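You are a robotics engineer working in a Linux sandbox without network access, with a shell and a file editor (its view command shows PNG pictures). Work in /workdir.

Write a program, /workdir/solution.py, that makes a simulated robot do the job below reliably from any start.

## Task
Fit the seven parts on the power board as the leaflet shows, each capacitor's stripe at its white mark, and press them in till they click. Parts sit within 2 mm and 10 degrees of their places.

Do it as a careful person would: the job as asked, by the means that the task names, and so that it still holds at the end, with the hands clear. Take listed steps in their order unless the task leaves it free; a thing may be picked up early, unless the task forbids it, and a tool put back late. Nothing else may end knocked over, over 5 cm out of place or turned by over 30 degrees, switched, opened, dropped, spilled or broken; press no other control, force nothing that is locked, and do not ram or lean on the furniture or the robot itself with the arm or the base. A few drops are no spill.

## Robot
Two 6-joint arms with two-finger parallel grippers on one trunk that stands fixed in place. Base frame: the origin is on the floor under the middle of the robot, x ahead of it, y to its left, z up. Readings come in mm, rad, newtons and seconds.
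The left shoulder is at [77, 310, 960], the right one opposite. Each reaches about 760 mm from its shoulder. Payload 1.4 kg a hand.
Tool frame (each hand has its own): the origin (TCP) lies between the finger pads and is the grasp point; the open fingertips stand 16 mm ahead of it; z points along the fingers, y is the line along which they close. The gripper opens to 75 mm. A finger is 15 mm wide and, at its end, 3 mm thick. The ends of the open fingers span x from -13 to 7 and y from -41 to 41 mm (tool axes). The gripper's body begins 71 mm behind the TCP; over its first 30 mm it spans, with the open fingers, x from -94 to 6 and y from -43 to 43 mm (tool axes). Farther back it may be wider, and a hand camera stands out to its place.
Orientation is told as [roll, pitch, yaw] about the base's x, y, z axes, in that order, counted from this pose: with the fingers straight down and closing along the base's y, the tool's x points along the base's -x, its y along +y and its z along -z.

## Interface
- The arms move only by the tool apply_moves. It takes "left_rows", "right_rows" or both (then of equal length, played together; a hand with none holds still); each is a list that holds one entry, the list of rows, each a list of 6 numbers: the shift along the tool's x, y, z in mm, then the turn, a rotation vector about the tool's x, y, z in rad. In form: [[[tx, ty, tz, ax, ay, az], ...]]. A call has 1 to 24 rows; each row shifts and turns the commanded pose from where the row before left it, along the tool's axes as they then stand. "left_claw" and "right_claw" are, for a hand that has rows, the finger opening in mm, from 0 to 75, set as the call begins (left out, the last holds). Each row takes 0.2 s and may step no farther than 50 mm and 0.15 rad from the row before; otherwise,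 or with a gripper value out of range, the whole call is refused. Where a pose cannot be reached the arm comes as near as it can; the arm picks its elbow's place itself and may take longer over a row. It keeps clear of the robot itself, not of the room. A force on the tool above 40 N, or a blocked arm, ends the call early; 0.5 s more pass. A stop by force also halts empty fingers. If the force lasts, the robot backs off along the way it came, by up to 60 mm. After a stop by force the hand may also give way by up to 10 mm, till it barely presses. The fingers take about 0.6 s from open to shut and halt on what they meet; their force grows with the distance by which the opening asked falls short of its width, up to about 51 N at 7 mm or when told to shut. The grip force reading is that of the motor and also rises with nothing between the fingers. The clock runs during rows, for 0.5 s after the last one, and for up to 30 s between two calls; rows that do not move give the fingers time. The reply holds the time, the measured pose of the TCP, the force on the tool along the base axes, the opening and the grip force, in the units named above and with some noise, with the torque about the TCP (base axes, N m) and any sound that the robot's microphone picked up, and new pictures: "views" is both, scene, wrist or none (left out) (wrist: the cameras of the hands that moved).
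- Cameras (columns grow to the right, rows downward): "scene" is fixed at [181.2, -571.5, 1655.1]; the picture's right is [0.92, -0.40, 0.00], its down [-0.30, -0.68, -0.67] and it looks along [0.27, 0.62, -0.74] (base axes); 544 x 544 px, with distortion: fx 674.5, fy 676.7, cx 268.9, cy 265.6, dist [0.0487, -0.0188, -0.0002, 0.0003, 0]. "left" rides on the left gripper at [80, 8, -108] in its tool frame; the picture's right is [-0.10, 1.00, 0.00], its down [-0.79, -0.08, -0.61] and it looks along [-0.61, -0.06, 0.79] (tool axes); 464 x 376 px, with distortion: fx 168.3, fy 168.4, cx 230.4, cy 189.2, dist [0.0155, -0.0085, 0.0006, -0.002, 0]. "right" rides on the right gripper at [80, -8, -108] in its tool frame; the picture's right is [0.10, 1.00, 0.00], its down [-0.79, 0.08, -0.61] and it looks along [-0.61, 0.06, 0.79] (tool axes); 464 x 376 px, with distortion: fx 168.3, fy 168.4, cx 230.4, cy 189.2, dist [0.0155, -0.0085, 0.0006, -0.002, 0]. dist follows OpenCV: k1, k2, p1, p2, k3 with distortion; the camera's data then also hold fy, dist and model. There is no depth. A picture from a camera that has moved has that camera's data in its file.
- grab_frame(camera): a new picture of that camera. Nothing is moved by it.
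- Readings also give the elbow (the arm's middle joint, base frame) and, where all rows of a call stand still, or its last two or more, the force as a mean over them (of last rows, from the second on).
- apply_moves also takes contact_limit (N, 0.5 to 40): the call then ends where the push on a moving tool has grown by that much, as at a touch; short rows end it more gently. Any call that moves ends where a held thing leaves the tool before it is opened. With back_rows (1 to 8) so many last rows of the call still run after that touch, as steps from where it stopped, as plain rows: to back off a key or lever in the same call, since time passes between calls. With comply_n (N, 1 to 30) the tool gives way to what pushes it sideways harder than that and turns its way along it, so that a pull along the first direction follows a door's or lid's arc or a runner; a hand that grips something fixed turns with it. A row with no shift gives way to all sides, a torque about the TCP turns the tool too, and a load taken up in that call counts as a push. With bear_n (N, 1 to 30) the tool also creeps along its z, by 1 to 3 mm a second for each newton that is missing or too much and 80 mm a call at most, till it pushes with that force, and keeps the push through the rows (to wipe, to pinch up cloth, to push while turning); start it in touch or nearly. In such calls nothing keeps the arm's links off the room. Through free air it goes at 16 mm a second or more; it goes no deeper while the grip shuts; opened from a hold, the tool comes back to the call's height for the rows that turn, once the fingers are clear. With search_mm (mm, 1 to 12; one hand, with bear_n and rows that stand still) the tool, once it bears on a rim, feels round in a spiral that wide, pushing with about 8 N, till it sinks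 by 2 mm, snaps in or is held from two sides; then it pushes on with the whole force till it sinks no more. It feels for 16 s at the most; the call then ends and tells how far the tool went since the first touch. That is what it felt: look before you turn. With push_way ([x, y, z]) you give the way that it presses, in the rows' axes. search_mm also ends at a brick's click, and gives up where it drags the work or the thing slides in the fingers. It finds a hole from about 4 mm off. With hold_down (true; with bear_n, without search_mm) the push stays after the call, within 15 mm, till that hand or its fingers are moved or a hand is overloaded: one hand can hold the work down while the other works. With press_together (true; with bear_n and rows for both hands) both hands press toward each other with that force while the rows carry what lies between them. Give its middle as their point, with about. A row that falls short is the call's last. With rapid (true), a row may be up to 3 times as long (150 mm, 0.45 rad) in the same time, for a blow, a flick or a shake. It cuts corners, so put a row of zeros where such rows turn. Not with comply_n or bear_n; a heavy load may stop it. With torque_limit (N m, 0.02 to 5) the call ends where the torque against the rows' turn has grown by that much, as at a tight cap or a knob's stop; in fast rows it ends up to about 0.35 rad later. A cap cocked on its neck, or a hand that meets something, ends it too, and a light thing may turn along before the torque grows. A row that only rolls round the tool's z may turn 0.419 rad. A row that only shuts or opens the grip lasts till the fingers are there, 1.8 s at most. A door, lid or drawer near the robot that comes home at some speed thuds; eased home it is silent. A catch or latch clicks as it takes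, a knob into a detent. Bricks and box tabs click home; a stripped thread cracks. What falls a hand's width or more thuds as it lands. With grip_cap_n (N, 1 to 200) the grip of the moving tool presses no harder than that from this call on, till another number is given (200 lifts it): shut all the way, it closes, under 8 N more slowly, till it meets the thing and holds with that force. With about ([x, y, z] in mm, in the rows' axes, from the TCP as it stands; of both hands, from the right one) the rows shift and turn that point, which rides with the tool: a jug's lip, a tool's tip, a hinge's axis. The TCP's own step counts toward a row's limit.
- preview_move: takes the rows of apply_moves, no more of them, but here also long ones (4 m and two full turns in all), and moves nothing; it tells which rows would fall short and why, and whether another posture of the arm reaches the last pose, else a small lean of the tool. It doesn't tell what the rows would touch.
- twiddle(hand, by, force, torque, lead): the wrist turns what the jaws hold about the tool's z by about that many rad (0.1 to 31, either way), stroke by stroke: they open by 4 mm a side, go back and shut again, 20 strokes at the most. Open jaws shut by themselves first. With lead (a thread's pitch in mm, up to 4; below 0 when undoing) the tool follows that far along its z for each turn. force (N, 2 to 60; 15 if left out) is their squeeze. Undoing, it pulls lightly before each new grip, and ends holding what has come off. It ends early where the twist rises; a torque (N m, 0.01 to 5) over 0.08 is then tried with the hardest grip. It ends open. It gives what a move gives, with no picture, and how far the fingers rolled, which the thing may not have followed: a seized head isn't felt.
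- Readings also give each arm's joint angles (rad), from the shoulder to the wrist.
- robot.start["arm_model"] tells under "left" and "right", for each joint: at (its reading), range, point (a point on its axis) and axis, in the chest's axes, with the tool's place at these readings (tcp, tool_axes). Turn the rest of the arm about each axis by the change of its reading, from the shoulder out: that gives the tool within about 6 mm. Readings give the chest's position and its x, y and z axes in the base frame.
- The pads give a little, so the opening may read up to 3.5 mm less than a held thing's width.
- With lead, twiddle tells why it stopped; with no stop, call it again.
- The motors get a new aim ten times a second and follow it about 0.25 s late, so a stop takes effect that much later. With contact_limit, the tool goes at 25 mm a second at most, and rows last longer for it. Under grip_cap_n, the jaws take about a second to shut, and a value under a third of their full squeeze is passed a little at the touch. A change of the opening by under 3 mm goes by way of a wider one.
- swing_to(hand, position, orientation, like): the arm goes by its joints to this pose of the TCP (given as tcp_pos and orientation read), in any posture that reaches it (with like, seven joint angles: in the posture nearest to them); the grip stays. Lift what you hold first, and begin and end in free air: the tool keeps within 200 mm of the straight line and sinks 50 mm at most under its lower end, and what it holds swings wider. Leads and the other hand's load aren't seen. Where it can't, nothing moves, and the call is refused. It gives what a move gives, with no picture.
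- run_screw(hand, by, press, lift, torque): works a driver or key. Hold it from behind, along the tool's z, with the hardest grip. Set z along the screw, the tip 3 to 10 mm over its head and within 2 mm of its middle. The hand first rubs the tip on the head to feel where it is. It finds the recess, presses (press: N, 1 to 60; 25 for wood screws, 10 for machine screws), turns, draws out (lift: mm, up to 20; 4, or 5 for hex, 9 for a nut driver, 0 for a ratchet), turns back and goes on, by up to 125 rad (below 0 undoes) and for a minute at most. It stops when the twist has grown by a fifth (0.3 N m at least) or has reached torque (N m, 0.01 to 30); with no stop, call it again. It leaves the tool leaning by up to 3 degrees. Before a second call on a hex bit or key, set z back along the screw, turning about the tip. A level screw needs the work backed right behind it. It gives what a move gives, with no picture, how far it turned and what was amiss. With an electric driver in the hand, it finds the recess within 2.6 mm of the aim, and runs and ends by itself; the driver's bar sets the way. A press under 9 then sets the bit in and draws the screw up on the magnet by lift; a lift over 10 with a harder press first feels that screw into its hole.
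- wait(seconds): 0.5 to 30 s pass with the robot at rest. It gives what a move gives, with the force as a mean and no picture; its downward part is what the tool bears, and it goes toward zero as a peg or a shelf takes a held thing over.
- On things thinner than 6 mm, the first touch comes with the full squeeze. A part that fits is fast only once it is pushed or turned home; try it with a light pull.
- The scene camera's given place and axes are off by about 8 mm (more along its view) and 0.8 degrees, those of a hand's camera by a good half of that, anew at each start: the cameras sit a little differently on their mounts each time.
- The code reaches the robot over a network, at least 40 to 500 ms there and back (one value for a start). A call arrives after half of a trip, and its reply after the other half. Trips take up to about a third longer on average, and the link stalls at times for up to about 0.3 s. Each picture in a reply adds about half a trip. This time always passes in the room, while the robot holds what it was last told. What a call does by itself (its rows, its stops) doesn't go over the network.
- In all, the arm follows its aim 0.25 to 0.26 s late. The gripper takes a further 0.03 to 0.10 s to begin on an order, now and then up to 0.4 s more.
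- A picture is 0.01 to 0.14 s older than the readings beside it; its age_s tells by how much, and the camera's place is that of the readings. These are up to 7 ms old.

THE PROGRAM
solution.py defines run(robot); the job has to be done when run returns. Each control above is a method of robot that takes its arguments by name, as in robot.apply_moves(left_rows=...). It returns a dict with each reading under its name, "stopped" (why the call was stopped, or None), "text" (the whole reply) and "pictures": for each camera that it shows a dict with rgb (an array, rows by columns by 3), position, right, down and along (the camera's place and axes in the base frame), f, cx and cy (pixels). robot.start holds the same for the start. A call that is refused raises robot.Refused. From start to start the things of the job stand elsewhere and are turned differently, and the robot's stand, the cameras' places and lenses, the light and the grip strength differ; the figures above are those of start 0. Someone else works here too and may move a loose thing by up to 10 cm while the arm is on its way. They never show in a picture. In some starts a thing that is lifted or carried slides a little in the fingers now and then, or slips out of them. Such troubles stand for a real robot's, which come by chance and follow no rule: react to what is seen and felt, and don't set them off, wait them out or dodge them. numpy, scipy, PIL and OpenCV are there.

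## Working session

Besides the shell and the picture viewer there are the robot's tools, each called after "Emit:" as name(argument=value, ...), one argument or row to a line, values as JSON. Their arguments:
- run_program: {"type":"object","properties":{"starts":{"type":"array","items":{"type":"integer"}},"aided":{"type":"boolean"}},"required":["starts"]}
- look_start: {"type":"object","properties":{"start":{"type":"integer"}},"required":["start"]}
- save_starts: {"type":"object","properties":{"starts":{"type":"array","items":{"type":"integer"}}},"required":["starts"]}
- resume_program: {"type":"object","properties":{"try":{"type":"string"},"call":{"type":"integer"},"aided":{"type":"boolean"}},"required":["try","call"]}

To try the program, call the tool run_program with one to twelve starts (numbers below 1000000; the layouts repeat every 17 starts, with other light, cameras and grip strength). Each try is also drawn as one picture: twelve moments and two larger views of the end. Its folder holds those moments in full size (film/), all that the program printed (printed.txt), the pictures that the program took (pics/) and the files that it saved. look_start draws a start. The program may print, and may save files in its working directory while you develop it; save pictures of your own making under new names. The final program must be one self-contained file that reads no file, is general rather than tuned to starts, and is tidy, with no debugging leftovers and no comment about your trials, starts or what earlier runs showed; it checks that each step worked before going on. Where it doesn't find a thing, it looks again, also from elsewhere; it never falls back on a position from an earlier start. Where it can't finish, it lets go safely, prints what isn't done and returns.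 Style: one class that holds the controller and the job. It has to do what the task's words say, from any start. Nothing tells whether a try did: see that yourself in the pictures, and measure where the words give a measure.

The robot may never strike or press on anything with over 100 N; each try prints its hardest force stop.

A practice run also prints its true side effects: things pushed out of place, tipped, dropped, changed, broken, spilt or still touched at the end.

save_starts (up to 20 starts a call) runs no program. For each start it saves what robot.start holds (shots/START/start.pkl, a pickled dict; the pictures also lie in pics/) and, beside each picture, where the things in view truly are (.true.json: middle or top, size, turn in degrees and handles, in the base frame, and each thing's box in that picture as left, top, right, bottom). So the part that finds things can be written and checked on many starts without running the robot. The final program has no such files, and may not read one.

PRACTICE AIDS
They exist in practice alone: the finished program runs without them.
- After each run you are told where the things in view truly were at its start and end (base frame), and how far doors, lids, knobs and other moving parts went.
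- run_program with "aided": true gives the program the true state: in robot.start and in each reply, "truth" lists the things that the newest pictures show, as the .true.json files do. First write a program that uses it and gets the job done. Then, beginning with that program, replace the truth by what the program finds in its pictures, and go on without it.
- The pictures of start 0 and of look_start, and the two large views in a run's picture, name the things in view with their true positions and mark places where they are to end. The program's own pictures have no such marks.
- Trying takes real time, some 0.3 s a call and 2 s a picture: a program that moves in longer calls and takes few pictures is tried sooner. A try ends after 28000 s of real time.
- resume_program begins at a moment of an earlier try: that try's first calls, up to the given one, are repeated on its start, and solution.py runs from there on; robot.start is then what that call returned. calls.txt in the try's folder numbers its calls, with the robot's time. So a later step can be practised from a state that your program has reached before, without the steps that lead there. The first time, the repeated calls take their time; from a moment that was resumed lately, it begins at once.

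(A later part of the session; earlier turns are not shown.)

View /workdir/pics/a.png

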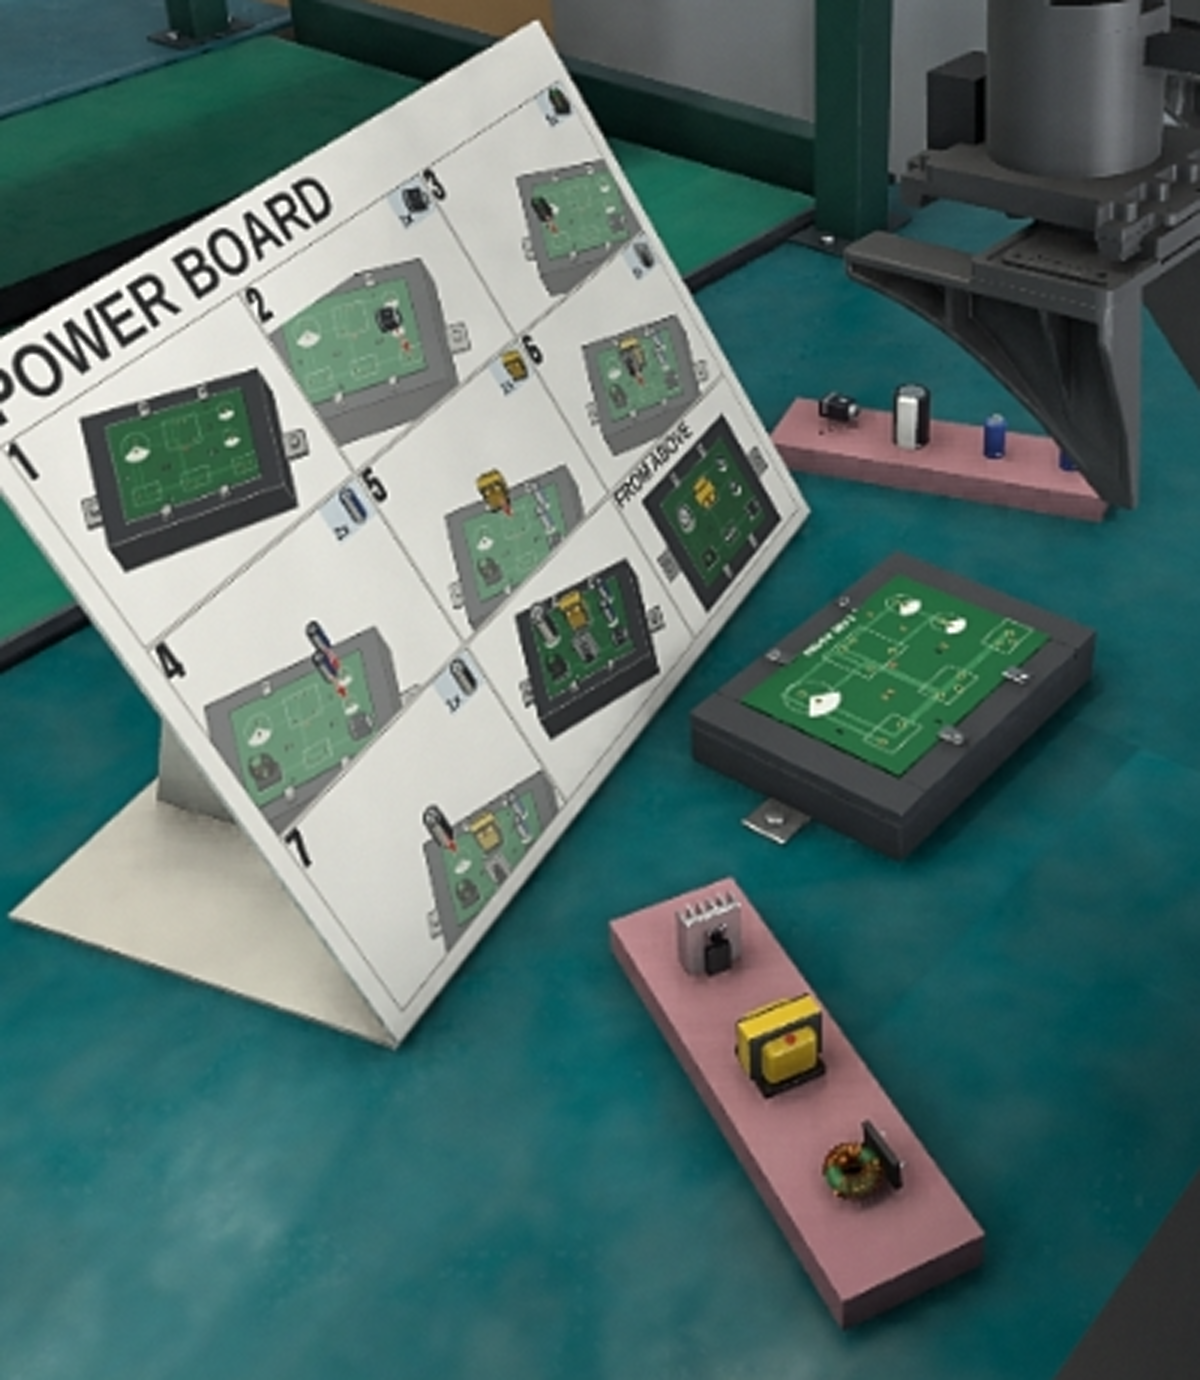

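View /workdir/runs/002_start5/pics/000_scene.png

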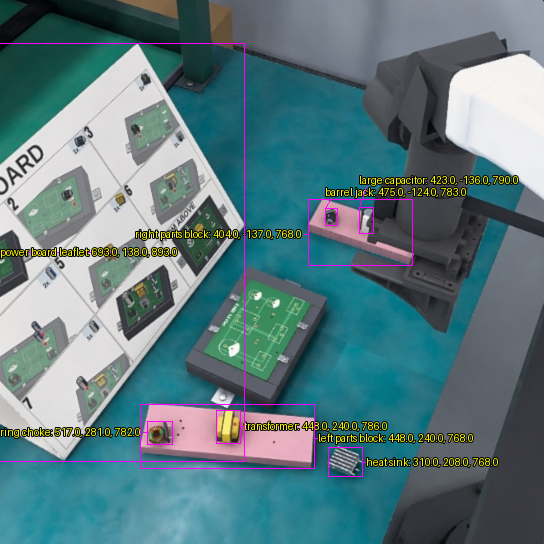

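```bash
mkdir -p /workdir/dev; cd /workdir; cat > dev/base0.py <<'E'
import numpy as np, cv2, pickle, time
from scipy.spatial.transform import Rotation as Rot
np.set_printoptions(precision=2, suppress=True, linewidth=200)
DOWN=np.diag([-1.,1.,-1.])
def rv(v): return Rot.from_rotvec(v).as_matrix()
def lg(R): return Rot.from_matrix(R).as_rotvec()
def pose(R,p):
    T=np.eye(4);T[:3,:3]=R;T[:3,3]=p;return T
def ori(r,p,y): return Rot.from_euler('xyz',[r,p,y]).as_matrix()@DOWN
def rd(rep,h): return pose(ori(*rep[h+'_orientation']),rep[h+'_tcp_pos'])
class Ex:
    def __init__(s,robot):
        s.r=robot; s.rep=robot.start; s.cmd={h:rd(s.rep,h) for h in('left','right')}; s.log=[]
        s.keep(s.rep,'start')
    def keep(s,rep,tag):
        d=dict(rep); d['tag']=tag; d['cmd']={h:v.copy() for h,v in s.cmd.items()}; s.log.append(d)
    def save(s): pickle.dump(s.log,open('log.pkl','wb'))
    def go(s,h,T,step=30,ang=0.12,still=0,tag='',**kw):
        C=s.cmd[h]; d=T[:3,3]-C[:3,3]; w=lg(C[:3,:3].T@T[:3,:3])
        n=max(1,int(np.ceil(max(np.linalg.norm(d)/step,np.linalg.norm(w)/ang))))
        rows=[];R=C[:3,:3]
        for i in range(n):
            rows.append([*(R.T@d/n),*(w/n)]);R=R@rv(w/n)
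        rows+= [[0]*6]*still
        rows=[[float(x) for x in r] for r in rows]
        views=kw.pop('views',None)
        if 'claw' in kw: kw[h+'_claw']=kw.pop('claw')
        while rows:
            k=dict(kw); k[h+'_rows']=[rows[:24]]; rows=rows[24:]
            if views and not rows:k['views']=views
            s.rep=s.r.apply_moves(**k)
            if s.rep['stopped']: break
        s.cmd[h]=T.copy()
        M=rd(s.rep,h)
        print(tag,h,'t',s.rep['clock'],'cmd',T[:3,3],'err',M[:3,3]-T[:3,3],np.degrees(lg(M[:3,:3]@T[:3,:3].T)),'F',s.rep[h+'_ft_force'],'w',s.rep[h+'_grip_width'],s.rep[h+'_gripper_force'],'q',s.rep[h+'_joint angles'],s.rep['stopped'])
        s.keep(s.rep,tag)
        return s.rep
E
cat dev/base0.py > solution.py; cat >> solution.py <<'E'
def run(robot):
    e=Ex(robot)
    print(robot.start.get('truth'))
    h='right'
    r=e.go(h,pose(DOWN,[400,-150,950]),views='both',tag='a')
    print(r['text']); print([k for k in r])
    r=e.go(h,pose(DOWN,[400,-150,950]),views='both',tag='a2',still=3)
    print(r['text'])
    print(r.get('truth'))
    r=e.go(h,pose(DOWN,[430,-140,870]),views='wrist',tag='b',still=2)
    r=e.go(h,pose(DOWN,[430,-140,830]),views='wrist',tag='c',still=2)
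    r=e.go(h,pose(DOWN,[430,-140,900]),tag='d')
    r=e.go(h,pose(DOWN,[450,30,900]),views='both',tag='e',still=2)
    r=e.go(h,pose(DOWN,[450,30,840]),views='both',tag='f',still=2)
    r=e.go(h,pose(DOWN,[450,30,840]),views='both',tag='g',still=4,claw=0)
    r=e.go(h,pose(ori(0,-0.6,0),[520,30,860]),views='both',tag='h',still=2,claw=75)
    print(robot.preview_move(right_rows=[[[0,0,500,0,0,0]]]))
    e.save()
E
```

```text
(no output)
```

Emit:
run_program(
  starts=[0],
  aided=true,
)

```text
start 0: the program ran to its end; ended at 20 s after 10 calls; force stops 0; side effects: none; picture: runs/003_start0/film.png
truly, at the start (base frame, mm): barrel jack middle [505.0, -135.0, 779.0], turned -86.0 degrees; ring choke middle [361.0, 237.0, 782.0], turned 45.0 degrees; small capacitor middle [361.0, -101.0, 773.0], turned -94.0 degrees; small capacitor middle [402.0, -142.0, 785.0], turned 4.0 degrees; transformer middle [446.0, 256.0, 786.0], turned -70.0 degrees; heat sink middle [528.0, 220.0, 768.0], turned -111.0 degrees; large capacitor middle [452.0, -138.0, 790.0], turned -176.0 degrees; left parts block middle [446.0, 256.0, 768.0], turned -70.0 degrees; right parts block middle [432.0, -140.0, 768.0], turned -86.0 degrees
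truly, at the end (base frame, mm): barrel jack middle [505.0, -135.0, 779.0], turned -86.0 degrees; ring choke middle [361.0, 237.0, 782.0], turned 45.0 degrees; small capacitor middle [361.0, -101.0, 773.0], turned -94.0 degrees; small capacitor middle [402.0, -142.0, 785.0], turned 4.0 degrees; transformer middle [446.0, 256.0, 786.0], turned -70.0 degrees; heat sink middle [528.0, 220.0, 768.0], turned -111.0 degrees; large capacitor middle [452.0, -138.0, 790.0], turned -176.0 degrees; right parts block middle [432.0, -140.0, 768.0], turned -86.0 degrees; power board leaflet middle [729.0, -57.0, 893.0], turned -88.0 degrees; left parts block middle [446.0, 256.0, 768.0], turned -70.0 degrees
3, 0.0, 1.19, 1.244, 1.566, 0.368] None
e right t 12.1 cmd [450.  30. 900.] err [ -4.8 -72.1   6.5] [ 0.97 -0.8   0.12] F [3.1, 1.6, 1.2] w 74.7 0.0 q [0.539, 1.059, 0.0, 0.52, 1.541, 1.564, 0.538] None
f right t 14.1 cmd [450.  30. 840.] err [ -6.9 -72.3   2.5] [0.4  0.11 0.11] F [-0.2, 0.0, 0.3] w 74.7 0.1 q [0.541, 1.031, 0.0, 0.831, 1.278, 1.564, 0.539] None
g right t 16.6 cmd [450.  30. 840.] err [ -7.4 -72.3  -1.1] [ 0.29  0.11 -0.  ] F [-0.9, 0.0, 0.2] w 0.0 39.1 q [0.541, 1.03, 0.0, 0.848, 1.264, 1.566, 0.543] None
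h right t 19.1 cmd [520.  30. 860.] err [ -7.8 -74.4  -8.2] [ 0.19  0.97 -0.39] F [1.6, 1.2, -0.1] w 74.6 0.1 q [0.571, 0.731, 0.0, 1.389, 0.515, 1.874, 0.501] None
{'stopped': None, 'text': 'right hand would fall short: row 1 (row 1: the arm is stretched; short by 290.0 mm and 0.0 rad; no clear posture reaches the last pose from here)', 'right hand would fall short': 'row 1 (row 1: the arm is stretched; short by 290.0 mm and 0.0 rad; no clear posture reaches the last pose from here)', 'truth': [{'name': 'barrel jack', 'centre': [505.0, -135.0, 779.0], 'size': [22.0, 13.0, 16.0], 'yaw': -86.0, 'tilt': 0, 'foot_top_z': [771.0, 787.0]}, {'name': 'ring choke', 'centre': [361.0, 237.0, 782.0], 'size': [22.0, 14.0, 29.0], 'yaw': 45.0, 'tilt': 95, 'foot_top_z': [774.0, 791.0]}, {'name': 'small capacitor', 'centre': [361.0, -101.0, 773.0], 'size': [13.0, 13.0, 26.0], 'yaw': -94.0, 'tilt': 180, 'foot_top_z': [760.0, 786.0]}, {'name': 'small capacitor', 'centre': [402.0, -142.0, 785.0], 'size': [13.0, 13.0, 26.0], 'yaw': 4.0, 'tilt': 0, 'foot_top_z': [771.0, 798.0]}, {'name': 'transformer', 'centre': [446.0, 256.0, 786.0], 'size': [30.0, 26.0, 30.0], 'yaw': -70.0, 'tilt': 0, 'foot_top_z': [771.0, 801.0]}, {'name': 'heat sink', 'centre': [528.0, 220.0, 768.0], 'size': [24.0, 15.0, 32.0], 'yaw': -111.0, 'tilt': 108, 'foot_top_z': [756.0, 780.0]}, {'name': 'large capacitor', 'centre': [452.0, -138.0, 790.0], 'size': [22.0, 22.0, 36.0], 'yaw': -176.0, 'tilt': 0, 'foot_top_z': [771.0, 808.0]}, {'name': 'right parts block', 'centre': [432.0, -140.0, 768.0], 'size': [56.0, 200.0, 16.0], 'yaw': -86.0, 'tilt': 0, 'foot_top_z': [760.0, 776.0]}, {'name': 'power board leaflet', 'centre': [729.0, -57.0, 893.0], 'size': [420.0, 193.0, 265.0], 'yaw': -88.0, 'tilt': 0, 'foot_top_z': [760.0, 1025.0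]}, {'name': 'left parts block', 'centre': [446.0, 256.0, 768.0], 'size': [56.0, 200.0, 16.0], 'yaw': -70.0, 'tilt': 0, 'foot_top_z': [760.0, 776.0]}], 'pictures': {}}
```

```bash
cd /workdir/runs/003_start0; ls . pics; cut -c1-400 printed.txt | head -80; cat calls.txt | cut -c1-200
```

```text
.:
calls.txt
film
film.png
log.pkl
pics
printed.txt
solution.py

pics:
000_left.json
000_left.png
000_right.json
000_right.png
000_scene.json
000_scene.png
001_right.json
001_right.png
001_scene.json
001_scene.png
002_right.json
002_right.png
002_scene.json
002_scene.png
003_right.json
003_right.png
004_right.json
004_right.png
007_right.json
007_right.png
007_scene.json
007_scene.png
008_right.json
008_right.png
008_scene.json
008_scene.png
009_right.json
009_right.png
009_scene.json
009_scene.png
010_right.json
010_right.png
010_scene.json
010_scene.png
[{'name': 'barrel jack', 'centre': [505.0, -135.0, 779.0], 'size': [22.0, 13.0, 16.0], 'yaw': -86.0, 'tilt': 0, 'foot_top_z': [771.0, 787.0]}, {'name': 'ring choke', 'centre': [361.0, 237.0, 782.0], 'size': [22.0, 14.0, 29.0], 'yaw': 45.0, 'tilt': 95, 'foot_top_z': [774.0, 791.0]}, {'name': 'small capacitor', 'centre': [361.0, -101.0, 773.0], 'size': [13.0, 13.0, 26.0], 'yaw': -94.0, 'tilt': 180, 
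a right t 3.2 cmd [ 400. -150.  950.] err [-0.5 -1.3  2.9] [ 0.4  -0.29  0.12] F [-0.1, -0.5, 0.1] w 74.7 0.1 q [0.368, 0.548, 0.0, 1.23, 1.354, 1.566, 0.367] None
clock: 3.2
left_tcp_pos: [274.6, 451.4, 983.4]
left_orientation: [0.009, 0.002, 0.003]
left_ft_force: [-0.3, -0.2, 0.9]
left_moment: [0.01, 0.0, 0.01]
left_grip_width: 75.0
left_gripper_force: 0.2
left_joint angles: [-0.525, 0.101, 0.0, 1.705, 1.332, 1.58, -0.522]
left_elbow: [101.8, 323.0, 1222.1]
right_tcp_pos: [399.5, -151.3, 952.9]
right_orientation: [0.007, -0.005, 0.002]
right_ft_force: [-0.1, -0.5, 0.1]
right_moment: [0.01, 0.01, 0.04]
right_grip_width: 74.7
right_gripper_force: 0.1
right_joint angles: [0.368, 0.548, 0.0, 1.23, 1.354, 1.566, 0.367]
right_elbow: [207.5, -241.9, 1187.1]
right joints allow a turn about the tool's z of: [1.745, -2.443]
chest position: [-0.1, -0.0, 960.0]
chest axes: [[1.0, 0.0, 0.0], [0.0, 1.0, 0.0], [0.0, 0.0, 1.0]]
['stopped', 'text', 'clock', 'left_tcp_pos', 'left_orientation', 'left_ft_force', 'left_moment', 'left_grip_width', 'left_gripper_force', 'left_joint angles', 'left_elbow', 'right_tcp_pos', 'right_orientation', 'right_ft_force', 'right_moment', 'right_grip_width', 'right_gripper_force', 'right_joint angles', 'right_elbow', "right joints allow a turn about the tool's z of", 'chest position', 'chest
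a2 right t 5.1 cmd [ 400. -150.  950.] err [-0.5 -1.1  2.9] [ 0.52 -0.29  0.  ] F [-0.9, -0.8, -0.5] w 74.7 0.1 q [0.368, 0.548, 0.0, 1.23, 1.354, 1.566, 0.368] None
clock: 5.1
left_tcp_pos: [274.6, 451.3, 983.4]
left_orientation: [0.009, 0.002, 0.003]
left_ft_force: [0.0, 0.6, 0.0]
left_mean force: [-0.21, -0.16, -0.01]
left_moment: [0.01, -0.03, -0.02]
left_grip_width: 75.0
left_gripper_force: 0.1
left_joint angles: [-0.525, 0.101, 0.0, 1.705, 1.332, 1.58, -0.522]
left_elbow: [101.8, 323.0, 1222.1]
right_tcp_pos: [399.5, -151.1, 952.9]
right_orientation: [0.009, -0.005, 0.0]
right_ft_force: [-0.9, -0.8, -0.5]
right_mean force: [-1.22, -0.38, -0.15]
right_moment: [0.01, -0.01, 0.01]
right_grip_width: 74.7
right_gripper_force: 0.1
right_joint angles: [0.368, 0.548, 0.0, 1.23, 1.354, 1.566, 0.368]
right_elbow: [207.5, -241.9, 1187.1]
right joints allow a turn about the tool's z of: [1.745, -2.443]
chest position: [-0.1, -0.0, 960.0]
chest axes: [[1.0, 0.0, 0.0], [0.0, 1.0, 0.0], [0.0, 0.0, 1.0]]
[{'name': 'barrel jack', 'centre': [505.0, -135.0, 779.0], 'size': [22.0, 13.0, 16.0], 'yaw': -86.0, 'tilt': 0, 'foot_top_z': [771.0, 787.0]}, {'name': 'ring choke', 'centre': [361.0, 237.0, 782.0], 'size': [22.0, 14.0, 29.0], 'yaw': 45.0, 'tilt': 95, 'foot_top_z': [774.0, 791.0]}, {'name': 'small capacitor', 'centre': [361.0, -101.0, 773.0], 'size': [13.0, 13.0, 26.0], 'yaw': -94.0, 'tilt': 180, 
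b right t 7.2 cmd [ 430. -140.  870.] err [1.6 1.1 7.9] [ 0.63 -0.63 -0.05] F [-0.4, 0.5, 0.2] w 74.7 0.1 q [0.368, 0.717, 0.0, 1.253, 1.157, 1.566, 0.37] None
c right t 9.0 cmd [ 430. -140.  830.] err [1.9 0.7 7.2] [ 0.63 -0.63 -0.17] F [0.2, -0.9, 0.5] w 74.7 0.0 q [0.367, 0.757, 0.0, 1.349, 1.021, 1.566, 0.37] None
d right t 10.6 cmd [ 430. -140.  900.] err [-2.1 -0.3 -7.4] [ 0.    0.97 -0.11] F [-0.6, -0.1, -1.0] w 74.7 0.1 q [0.368, 0.723, 0.0, 1.19, 1.244, 1.566, 0.368] None
e right t 12.1 cmd [450.  30. 900.] err [ -4.8 -72.1   6.5] [ 0.97 -0.8   0.12] F [3.1, 1.6, 1.2] w 74.7 0.0 q [0.539, 1.059, 0.0, 0.52, 1.541, 1.564, 0.538] None
f right t 14.1 cmd [450.  30. 840.] err [ -6.9 -72.3   2.5] [0.4  0.11 0.11] F [-0.2, 0.0, 0.3] w 74.7 0.1 q [0.541, 1.031, 0.0, 0.831, 1.278, 1.564, 0.539] None
g right t 16.6 cmd [450.  30. 840.] err [ -7.4 -72.3  -1.1] [ 0.29  0.11 -0.  ] F [-0.9, 0.0, 0.2] w 0.0 39.1 q [0.541, 1.03, 0.0, 0.848, 1.264, 1.566, 0.543] None
h right t 19.1 cmd [520.  30. 860.] err [ -7.8 -74.4  -8.2] [ 0.19  0.97 -0.39] F [1.6, 1.2, -0.1] w 74.6 0.1 q [0.571, 0.731, 0.0, 1.389, 0.515, 1.874, 0.501] None
{'stopped': None, 'text': 'right hand would fall short: row 1 (row 1: the arm is stretched; short by 290.0 mm and 0.0 rad; no clear posture reaches the last pose from here)', 'right hand would fall short': 'row 1 (row 1: the arm is stretched; short by 290.0 mm and 0.0 rad; no clear posture reaches the last pose from here)', 'truth': [{'name': 'barrel jack', 'centre': [505.0, -135.0, 779.0], 'size'
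1 3.2 s apply_moves
2 5.1 s apply_moves
3 7.2 s apply_moves
4 9.0 s apply_moves
5 10.6 s apply_moves
6 12.1 s apply_moves
7 14.1 s apply_moves
8 16.6 s apply_moves
9 19.1 s apply_moves
10 19.7 s preview_move
```

View /workdir/runs/003_start0/film.png

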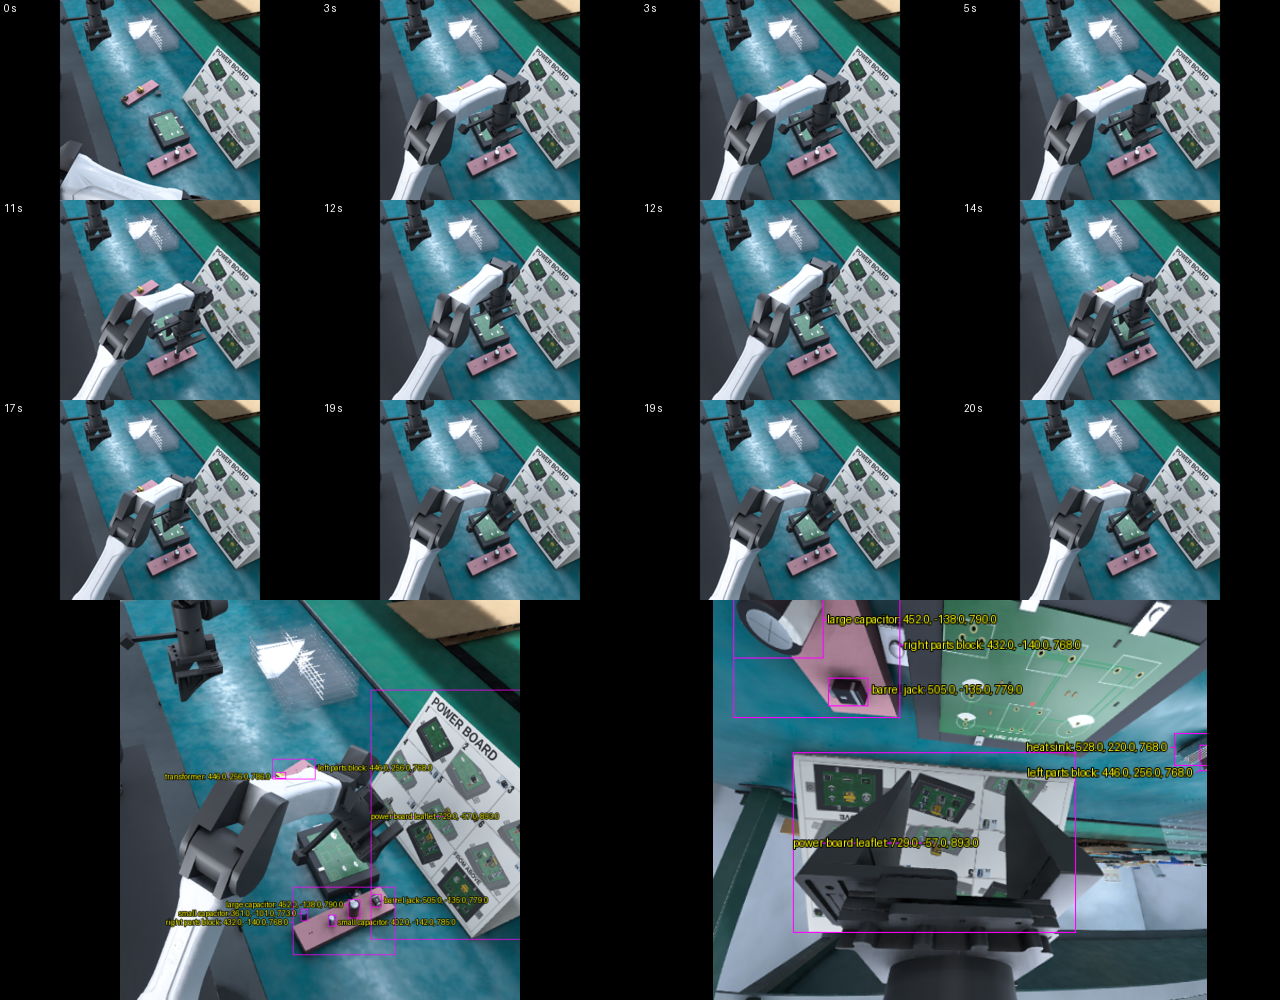

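```bash
cd /workdir; cat > dev/mont.py <<'E'
import sys,cv2,numpy as np
def mont(ims,cols,scale=1,labels=None,interp=cv2.INTER_CUBIC):
    ims=[cv2.resize(i,None,fx=scale,fy=scale,interpolation=interp) if scale!=1 else i.copy() for i in ims]
    H=max(i.shape[0] for i in ims);W=max(i.shape[1] for i in ims)
    rows=(len(ims)+cols-1)//cols
    M=np.zeros((rows*H,cols*W,3),np.uint8)
    for k,i in enumerate(ims):
        if i.ndim==2:i=cv2.cvtColor(i,cv2.COLOR_GRAY2BGR)
        if labels: cv2.putText(i,str(labels[k]),(3,14),0,0.45,(0,255,255),1,cv2.LINE_AA)
        M[k//cols*H:k//cols*H+i.shape[0],k%cols*W:k%cols*W+i.shape[1]]=i
    return M
if __name__=='__main__':
    out,cols,scale=sys.argv[1],int(sys.argv[2]),float(sys.argv[3])
    fs=sys.argv[4:]
    cv2.imwrite(out,mont([cv2.imread(f) for f in fs],cols,scale,[f.split('/')[-1][:-4] for f in fs]))
E
P=runs/003_start0/pics; python3 dev/mont.py pics/a.png 2 2 $P/003_right.png $P/004_right.png $P/008_right.png $P/009_right.png
```

```text
(no output)
```

View /workdir/pics/a.png

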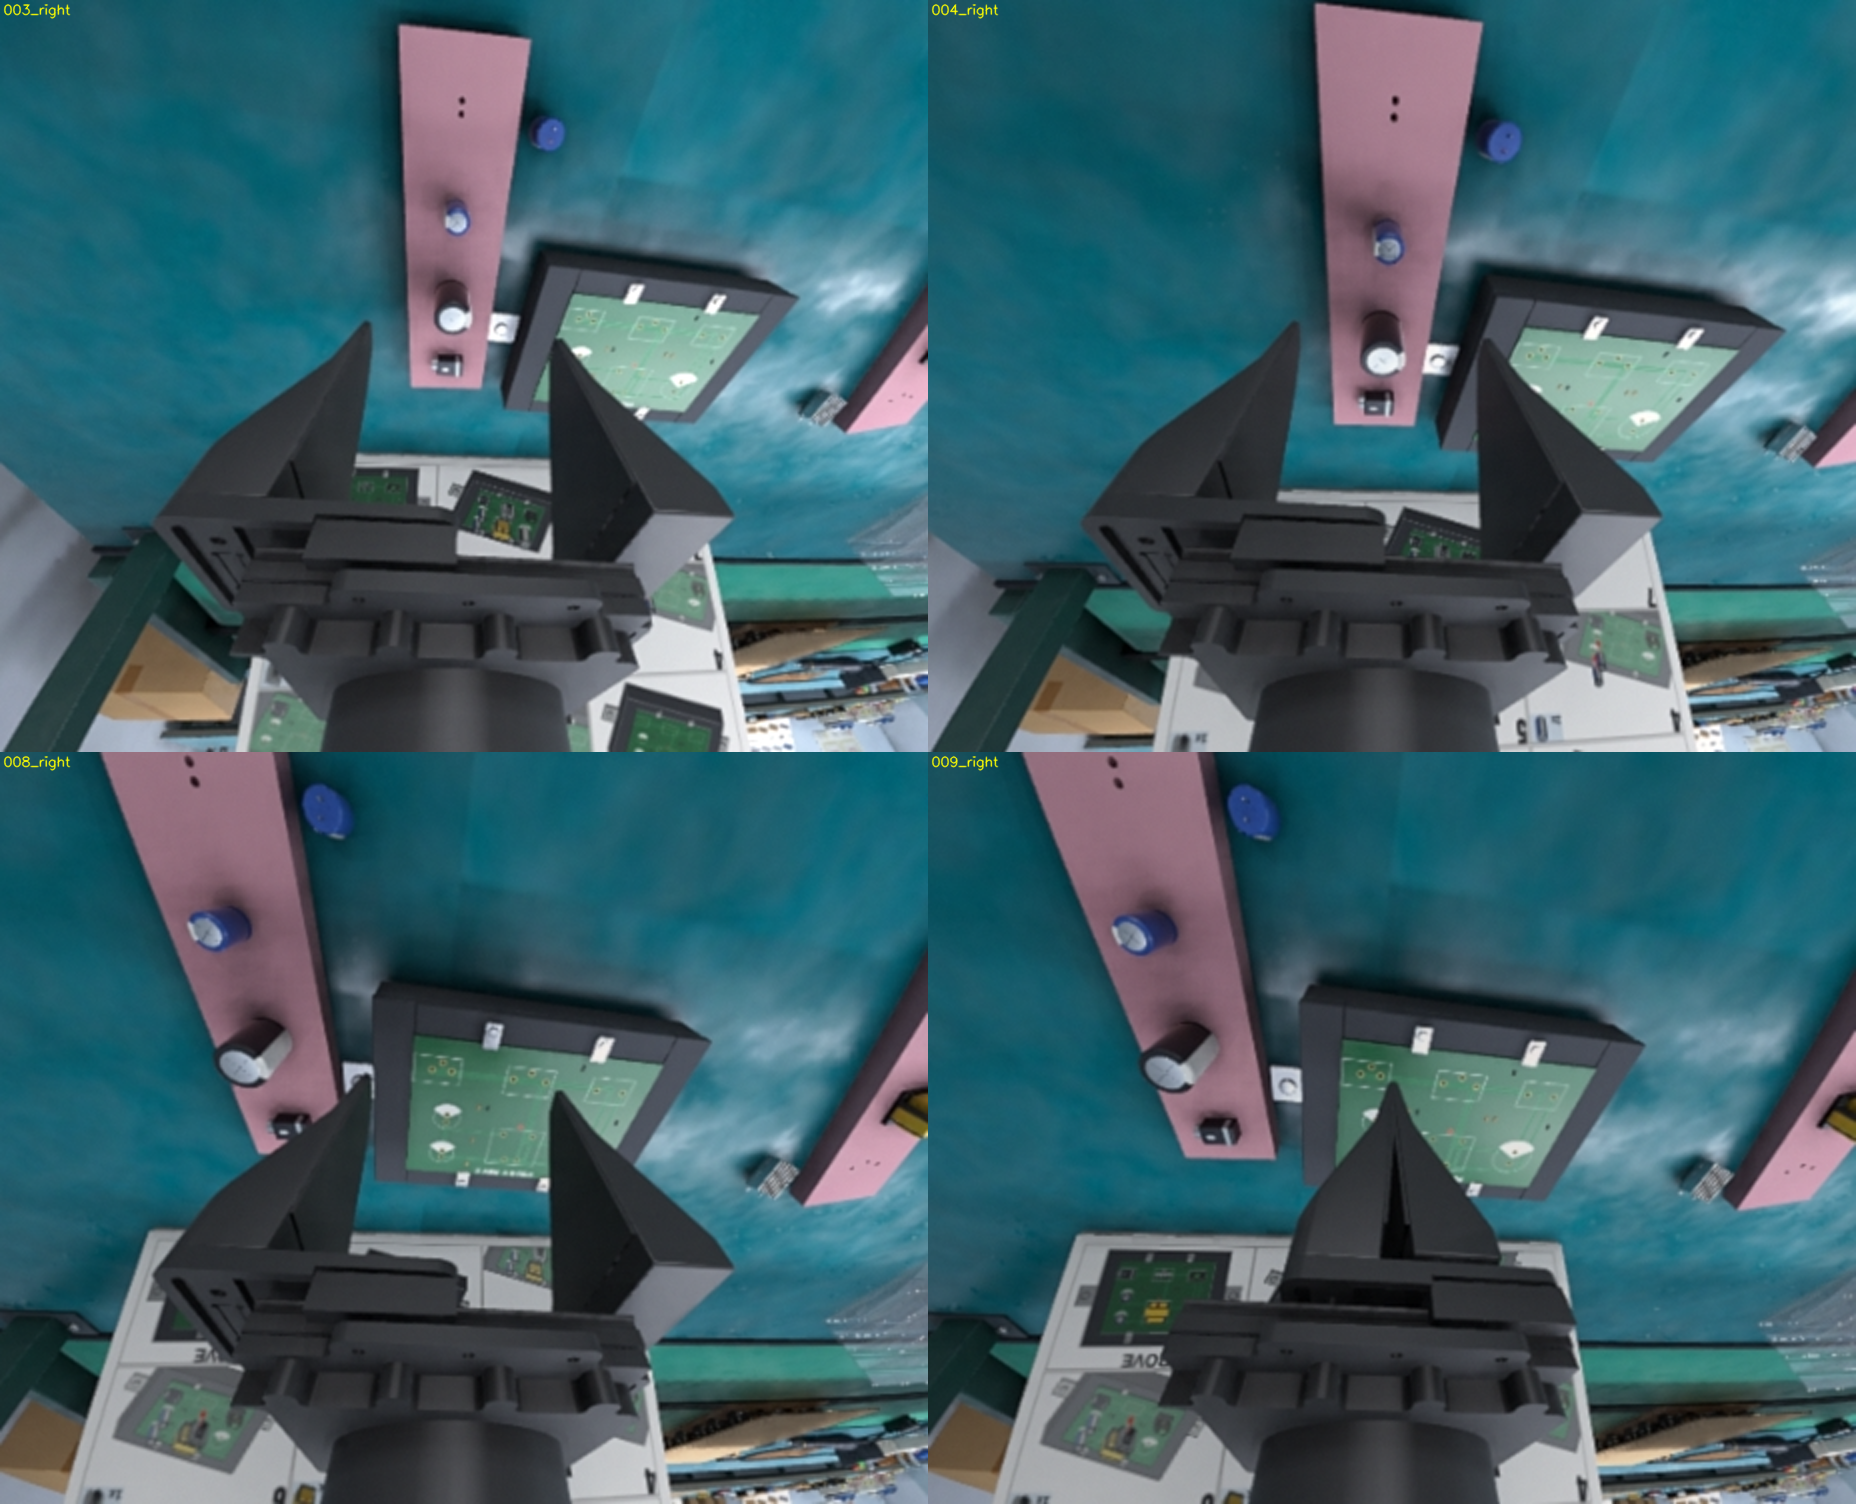

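```bash
cd /workdir; cat > dev/t1.py <<'E'
import sys; sys.path.insert(0,'dev')
from base0 import *
L=pickle.load(open('runs/003_start0/log.pkl','rb'))
def fk(m,q):
    T=np.eye(4)
    for j in range(7):
        if j==2: continue
        R=rv(np.array(m['axis'][j])*(q[j]-m['at'][j])); p=np.array(m['point'][j])
        T=T@pose(R,p-R@p)
    return T@pose(np.array(m['tool_axes']).T,m['tcp'])
m=L[0]['arm_model']['right']
for r in L:
    T=fk(m,r['right_joint angles']);T[2,3]+=960;M=rd(r,'right')
    print(r['tag'],T[:3,3]-M[:3,3],np.degrees(lg(T[:3,:3]@M[:3,:3].T)))
    if 'right' in r['pictures']:
        p=r['pictures']['right'];C=pose(np.c_[p['right'],p['down'],p['along']],p['position'])
        X=np.linalg.inv(M)@C; print('    cam',X[:3,3],np.degrees(lg(X[:3,:3])))
np.set_printoptions(precision=4)
for s in (0,1,12):
  am=pickle.load(open(f'shots/{s}/start.pkl','rb'))['arm_model']
  for h in am:
    m=am[h]; q0=np.array([0,0,0,np.pi/2,np.pi/2,np.pi/2,0])
    T=np.eye(4);print(h)
    for j in range(7):
        if j==2: continue
        print('  ',j,T[:3,:3]@m['point'][j]+T[:3,3],T[:3,:3]@m['axis'][j])
        R=rv(np.array(m['axis'][j])*(q0[j]-m['at'][j])); p=np.array(m['point'][j])
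        T=T@pose(R,p-R@p)
    print(fk(m,q0)[:3])
E
python3 dev/t1.py
```

```text
start [0.3  0.08 0.21] [ 0.03 -0.06 -0.  ]
    cam [  78.77   -8.11 -108.2 ] [-30.6  -27.76  81.18]
a [0.58 0.16 0.11] [ 0.05 -0.14 -0.06]
    cam [  78.98   -7.69 -107.85] [-30.59 -27.77  81.16]
a2 [0.58 0.01 0.11] [-0.06 -0.14  0.  ]
    cam [  78.86   -7.63 -107.77] [-30.53 -27.79  81.08]
b [0.29 0.16 0.32] [-0.07 -0.06 -0.06]
    cam [  79.21   -7.79 -108.17] [-30.46 -27.77  81.15]
c [0.25 0.23 0.53] [-0.07 -0.06 -0.  ]
    cam [  79.09   -7.65 -108.17] [-30.5  -27.77  81.11]
d [ 0.13 -0.02  0.07] [-0.06 -0.06  0.11]
e [ 0.06  0.07 -0.17] [-0.   -0.07 -0.06]
    cam [  79.02   -8.01 -107.87] [-30.59 -27.79  81.13]
f [-0.15  0.    0.08] [-0.02 -0.    0.  ]
    cam [  79.03   -8.09 -108.  ] [-30.6  -27.72  81.17]
g [-0.21 -0.55 -0.1 ] [-0.06  0.04 -0.11]
    cam [  79.22   -8.26 -107.98] [-30.61 -27.79  81.16]
h [ 0.23 -0.08  0.28] [ 0.04 -0.04 -0.06]
    cam [  79.08   -7.8  -107.41] [-30.55 -27.85  81.11]
left
   0 [ 60.  300.  -40.9] [ 0.  0. -1.]
   1 [ 79.9822 299.9755  -0.    ] [0.0001 1.     0.    ]
   3 [ 80.0135 299.9868 263.9544] [ 0.0001  1.     -0.    ]
   4 [325.0579 299.9505 324.0508] [ 0.0001  1.     -0.    ]
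   5 [364.4417 299.9654 250.0061] [ 1.     -0.0001 -0.0001]
   6 [324.9948 300.0254 214.7485] [0.0001 0.     1.    ]
[[ -1.       0.      -0.0001 281.0484]
 [ -0.       1.      -0.     299.9332]
 [  0.0001  -0.      -1.      83.6931]]
right
   0 [  60.  -300.   -40.9] [0. 0. 1.]
   1 [  80.0205 -300.0068    0.    ] [-0.  1.  0.]
   3 [  80.0377 -299.9868  263.9967] [-0.  1. -0.]
   4 [ 325.0086 -299.9359  323.9818] [-0.  1. -0.]
   5 [ 364.5164 -300.0299  250.062 ] [-1.     -0.     -0.0001]
   6 [ 324.987  -300.0393  214.6762] [ 0.0001 -0.0001 -1.    ]
[[  -1.       -0.        0.0001  280.9898]
 [  -0.        1.       -0.0001 -300.0435]
 [  -0.0001   -0.0001   -1.       83.6667]]
left
   0 [ 60.  300.  -40.9] [ 0.  0. -1.]
   1 [ 79.9812 299.9403   0.    ] [0.0001 1.     0.    ]
   3 [ 79.968  300.0152 264.0014] [ 0.0001  1.     -0.    ]
   4 [324.987  299.9124 323.9724] [ 0.0001  1.     -0.    ]
   5 [364.4697 300.0138 250.0141] [ 1.     -0.0001  0.0001]
   6 [324.9708 299.9507 214.6703] [-0.0001  0.      1.    ]
[[ -1.       0.0001   0.0001 281.0037]
 [  0.0001   1.      -0.     300.0291]
 [ -0.0001  -0.0001  -1.      83.7145]]
right
   0 [  60.  -300.   -40.9] [0. 0. 1.]
   1 [  79.965  -299.9922    0.    ] [0. 1. 0.]
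   3 [  79.9978 -299.9503  263.9717] [0. 1. 0.]
   4 [ 325.0027 -299.9727  323.9662] [ 0.  1. -0.]
   5 [ 364.4931 -300.0362  249.9932] [-1.  0. -0.]
   6 [ 324.9755 -299.9886  214.6642] [-0.      0.0001 -1.    ]
[[  -1.        0.0001   -0.      280.9808]
 [   0.0001    1.        0.0001 -299.9734]
 [   0.        0.0001   -1.       83.6923]]
left
   0 [ 60.  300.  -40.9] [ 0.  0. -1.]
   1 [ 79.981  299.9678   0.    ] [0.0001 1.     0.    ]
   3 [ 80.0218 299.9682 263.9766] [ 0.0001  1.     -0.    ]
   4 [324.9687 299.9496 323.9586] [0.0001 1.     0.    ]
   5 [364.4676 299.9778 249.92  ] [ 1.     -0.0001 -0.0001]
   6 [325.0287 299.9299 214.6509] [0.0001 0.0001 1.    ]
[[ -1.       0.      -0.0001 281.0076]
 [  0.0001   1.      -0.0001 299.9183]
 [  0.0002  -0.0001  -1.      83.6845]]
right
   0 [  60.  -300.   -40.9] [0. 0. 1.]
   1 [  80.0002 -299.9814    0.    ] [-0.  1.  0.]
   3 [  80.0492 -299.9914  264.0113] [-0.  1. -0.]
   4 [ 325.0374 -299.9961  324.0436] [-0.  1. -0.]
   5 [ 364.4662 -299.9607  249.9982] [-1. -0. -0.]
   6 [ 325.0336 -299.9751  214.7409] [ 0.0001 -0.0001 -1.    ]
[[  -1.        0.        0.0001  281.0419]
 [  -0.        1.       -0.0001 -299.9672]
 [  -0.0001   -0.0001   -1.       83.7011]]
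```

```bash
cd /workdir; cat > dev/base1.py <<'E'
import numpy as np, cv2, pickle, time
from scipy.spatial.transform import Rotation as Rot
np.set_printoptions(precision=2, suppress=True, linewidth=200)
DOWN=np.diag([-1.,1.,-1.])
def rv(v): return Rot.from_rotvec(v).as_matrix()
def lg(R): return Rot.from_matrix(R).as_rotvec()
def Rx(a): return rv([a,0,0])
def Ry(a): return rv([0,a,0])
def Rz(a): return rv([0,0,a])
D=np.pi/180
def pose(R,p):
    T=np.eye(4);T[:3,:3]=R;T[:3,3]=p;return T
inv=np.linalg.inv
def ori(r,p,y): return Rot.from_euler('xyz',[r,p,y]).as_matrix()@DOWN
def tool(p,yaw=0,pitch=0,roll=0): return pose(Rz(yaw*D)@Ry(-pitch*D)@Rx(roll*D)@DOWN,p)
def rd(rep,h): return pose(ori(*rep[h+'_orientation']),rep[h+'_tcp_pos'])
SG={'left':1,'right':-1}
def qread(rep,h):
    q=np.delete(np.array(rep[h+'_joint angles']),2); s=SG[h]
    return np.array([-s*q[0],q[1],q[2],q[3],s*(q[4]-np.pi/2),s*q[5]])
LO=np.array([-2.5,-1.536,0.26,-1.536,-1.536,-2.059]);HI=np.array([2.5,2.059,3.054,1.536,1.536,2.059])
def fk(h,q):
    R=Rz(q[0]); th=q[1]+q[2]+q[3]-np.pi
    w=np.array([20,0,0])+Ry(q[1])@[0,0,264]+Ry(q[1]+q[2]-np.pi/2)@[245,0,60]+Ry(th)@[0,0,-74]
    Rt=R@Ry(th)@Rx(q[4])@Rz(q[5])@DOWN
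    return pose(Rt,np.array([60,300*SG[h],960])+R@w+Rt@[44,0,166.3])
def ik(h,T):
    W=T[:3,3]-T[:3,:3]@[44,0,166.3]-[60,300*SG[h],960]
    q1=np.arctan2(W[1],W[0]); M=Rz(-q1)@T[:3,:3]@DOWN
    b=-np.arcsin(M[1,2]);th=np.arctan2(M[0,2],M[2,2]);c=np.arctan2(M[1,0],M[1,1])
    r=np.hypot(W[0],W[1])+74*np.sin(th)-20;z=W[2]+74*np.cos(th)
    L1,L2=264,np.hypot(245,60);ce=(r*r+z*z-L1*L1-L2*L2)/(2*L1*L2)
    if abs(ce)>1: return None
    e=np.arccos(ce);q2=np.arctan2(r,z)-np.arctan2(L2*np.sin(e),L1+L2*np.cos(e));q3=e+np.arctan2(60,245)
    q=np.array([q1,q2,q3,th+np.pi-q2-q3,b,c])
    return q if (q>=LO).all() and (q<=HI).all() else None
def campose(p): return pose(Rot.from_matrix(np.c_[p['right'],p['down'],p['along']]).as_matrix(),p['position'])
class Ex:
    def __init__(s,robot):
        s.r=robot; s.rep=robot.start; s.cmd={h:rd(s.rep,h) for h in('left','right')}; s.log=[]; s.out=open('out.txt','w')
        s.keep(s.rep,'start')
    def p(s,*a): print(*a,file=s.out,flush=True)
    def keep(s,rep,tag):
        d=dict(rep); d['tag']=tag; d['cmd']={h:v.copy() for h,v in s.cmd.items()}; s.log.append(d)
    def save(s): pickle.dump(s.log,open('log.pkl','wb'))
    def path(s,h,Ts,still=0,tag='',**kw):
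        C=s.cmd[h];rows=[]
        for T in Ts:
            X=inv(C)@T; rows.append([*X[:3,3],*lg(X[:3,:3])]);C=T
        rows+= [[0]*6]*still
        rows=[[float(x) for x in r] for r in rows]
        views=kw.pop('views',None)
        if 'claw' in kw: kw[h+'_claw']=kw.pop('claw')
        while rows:
            k=dict(kw); k[h+'_rows']=[rows[:24]]; rows=rows[24:]
            if views and not rows:k['views']=views
            s.rep=s.r.apply_moves(**k)
            if s.rep['stopped']: break
        s.cmd[h]=C.copy()
        M=rd(s.rep,h)
        extra=[l for l in s.rep['text'].split('\n') if not l.startswith(('left_','right_','chest','clock','right joints','left joints'))]
        s.p(tag,h,'t',s.rep['clock'],'cmd',C[:3,3],'err',M[:3,3]-C[:3,3],np.degrees(lg(M[:3,:3]@C[:3,:3].T)),'F',s.rep[h+'_ft_force'],'w',s.rep[h+'_grip_width'],s.rep[h+'_gripper_force'],s.rep['stopped'] or '',extra or '')
        s.keep(s.rep,tag)
        return s.rep
    def go(s,h,T,step=30,ang=0.12,**kw):
        C=s.cmd[h]; d=T[:3,3]-C[:3,3]; w=lg(C[:3,:3].T@T[:3,:3])
        n=max(1,int(np.ceil(max(np.linalg.norm(d)/step,np.linalg.norm(w)/ang))))
        Ts=[pose(C[:3,:3]@rv(w*i/n),C[:3,3]+d*i/n) for i in range(1,n+1)]
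        if any(ik(h,X) is None for X in Ts): s.p('!!! unreachable line',kw.get('tag'));return None
        return s.path(h,Ts,**kw)
    def goj(s,h,T,**kw):
        a,b=ik(h,s.cmd[h]),ik(h,T)
        if b is None: s.p('!!! unreachable',kw.get('tag'));return None
        if a is None: a=qread(s.rep,h)
        for n in range(1,200):
            Ts=[fk(h,a+(b-a)*i/n) for i in range(n+1)]
            if all(np.linalg.norm(A[:3,3]-B[:3,3])<35 and np.linalg.norm(lg(A[:3,:3].T@B[:3,:3]))<0.13 for A,B in zip(Ts,Ts[1:])):break
        return s.path(h,Ts[1:],**kw)
    def grab(s,c,tag):
        r=s.r.grab_frame(camera=c); d=dict(s.rep); d.update(r); s.keep(d,tag); return r
E
cat > dev/t2.py <<'E'
import sys; sys.path.insert(0,'dev')
from base1 import *
L=pickle.load(open('runs/003_start0/log.pkl','rb'))
for r in L[:1]+L[-2:]:
  for h in SG:
    print(fk(h,qread(r,h))[:3,3]-rd(r,h)[:3,3], ik(h,rd(r,h))-qread(r,h))
for h,T in [('left',tool([380,20,900],-45,30)),('right',tool([380,-20,900],45,30)),('left',tool([360,0,900],-90,45)),('left',tool([360,0,900],0,0,-60)),('left',tool([360,0,900],0,0,-80)),('left',tool([400,0,900],-45,60)),('right',tool([450,0,880],45,60))]:
    print(h,ik(h,T))
E
python3 dev/t2.py
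cat dev/base1.py > solution.py; cat >> solution.py <<'E'
def run(robot):
    e=Ex(robot)
    h='right'
    T0=tool([430,-100,880],30,15)
    e.goj(h,T0,still=3,tag='a')
    q0=ik(h,T0)
    for j in range(6):
        amp=[0.02,0.025,0.025,0.04,0.04,0.04][j]
        for v in list(np.linspace(0,1,6)[1:])+list(np.linspace(1,-1,11)[1:])+list(np.linspace(-1,0,6)[1:]):
            q=q0.copy();q[j]+=amp*v
            e.path(h,[fk(h,q)],tag=f'j{j}')
    for i in range(4):
        e.rep=robot.wait(seconds=3); e.keep(e.rep,'wait')
    e.path(h,[T0],claw=0,still=4,tag='close')
    e.path(h,[T0],claw=75,still=4,tag='open')
    e.save()
E
```

```text
[0.09 0.01 0.28] [ 0.  0.  0. -0. -0. -0.]
[0.34 0.12 0.24] [-0. -0.  0. -0. -0.  0.]
[-0.11  0.21  0.28] [-0.  0.  0. -0. -0.  0.]
[-0.21 -0.51 -0.06] [ 0.  0. -0.  0.  0.  0.]
[-0.11  0.21  0.28] [-0.  0.  0. -0. -0.  0.]
[ 0.21 -0.03  0.31] [ 0.  0.  0. -0.  0.  0.]
left [-0.71  0.32  1.81  0.49 -0.04 -0.06]
right [0.71 0.32 1.81 0.49 0.04 0.06]
left [-0.62  0.3   1.91  0.4  -0.61 -0.78]
left [-0.43  0.45  2.02  0.05 -0.91  0.74]
left [-0.38  0.61  2.22 -0.82 -1.16  1.16]
left [-0.7   0.2   2.3  -0.4  -0.07 -0.04]
right [ 0.61  0.38  2.15 -0.43  0.15  0.09]
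```

Emit:
run_program(
  starts=[16],
)

```text
start 16: the program ran to its end; ended at 145 s after 127 calls; force stops 0; side effects: none; picture: runs/004_start16/film.png
truly, at the start (base frame, mm): barrel jack middle [494.0, -244.0, 779.0], turned -76.0 degrees; ring choke middle [507.0, 200.0, 786.0], turned -84.0 degrees; small capacitor middle [351.0, -279.0, 785.0], turned -76.0 degrees; small capacitor middle [394.0, -268.0, 785.0], turned 14.0 degrees; transformer middle [562.0, 205.0, 786.0], turned -84.0 degrees; heat sink middle [621.0, 211.0, 788.0], turned -84.0 degrees; large capacitor middle [443.0, -256.0, 790.0], turned -166.0 degrees; right parts block middle [423.0, -261.0, 768.0], turned -76.0 degrees; left parts block middle [562.0, 205.0, 768.0], turned -84.0 degrees
truly, at the end (base frame, mm): barrel jack middle [494.0, -244.0, 779.0], turned -76.0 degrees; ring choke middle [507.0, 200.0, 786.0], turned -84.0 degrees; small capacitor middle [351.0, -279.0, 785.0], turned -76.0 degrees; small capacitor middle [394.0, -268.0, 785.0], turned 14.0 degrees; transformer middle [562.0, 205.0, 786.0], turned -84.0 degrees; heat sink middle [621.0, 211.0, 788.0], turned -84.0 degrees; large capacitor middle [443.0, -256.0, 790.0], turned -166.0 degrees; right parts block middle [423.0, -261.0, 768.0], turned -76.0 degrees; left parts block middle [562.0, 205.0, 768.0], turned -84.0 degrees; power board leaflet middle [793.0, -14.0, 893.0], turned -89.0 degrees
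```

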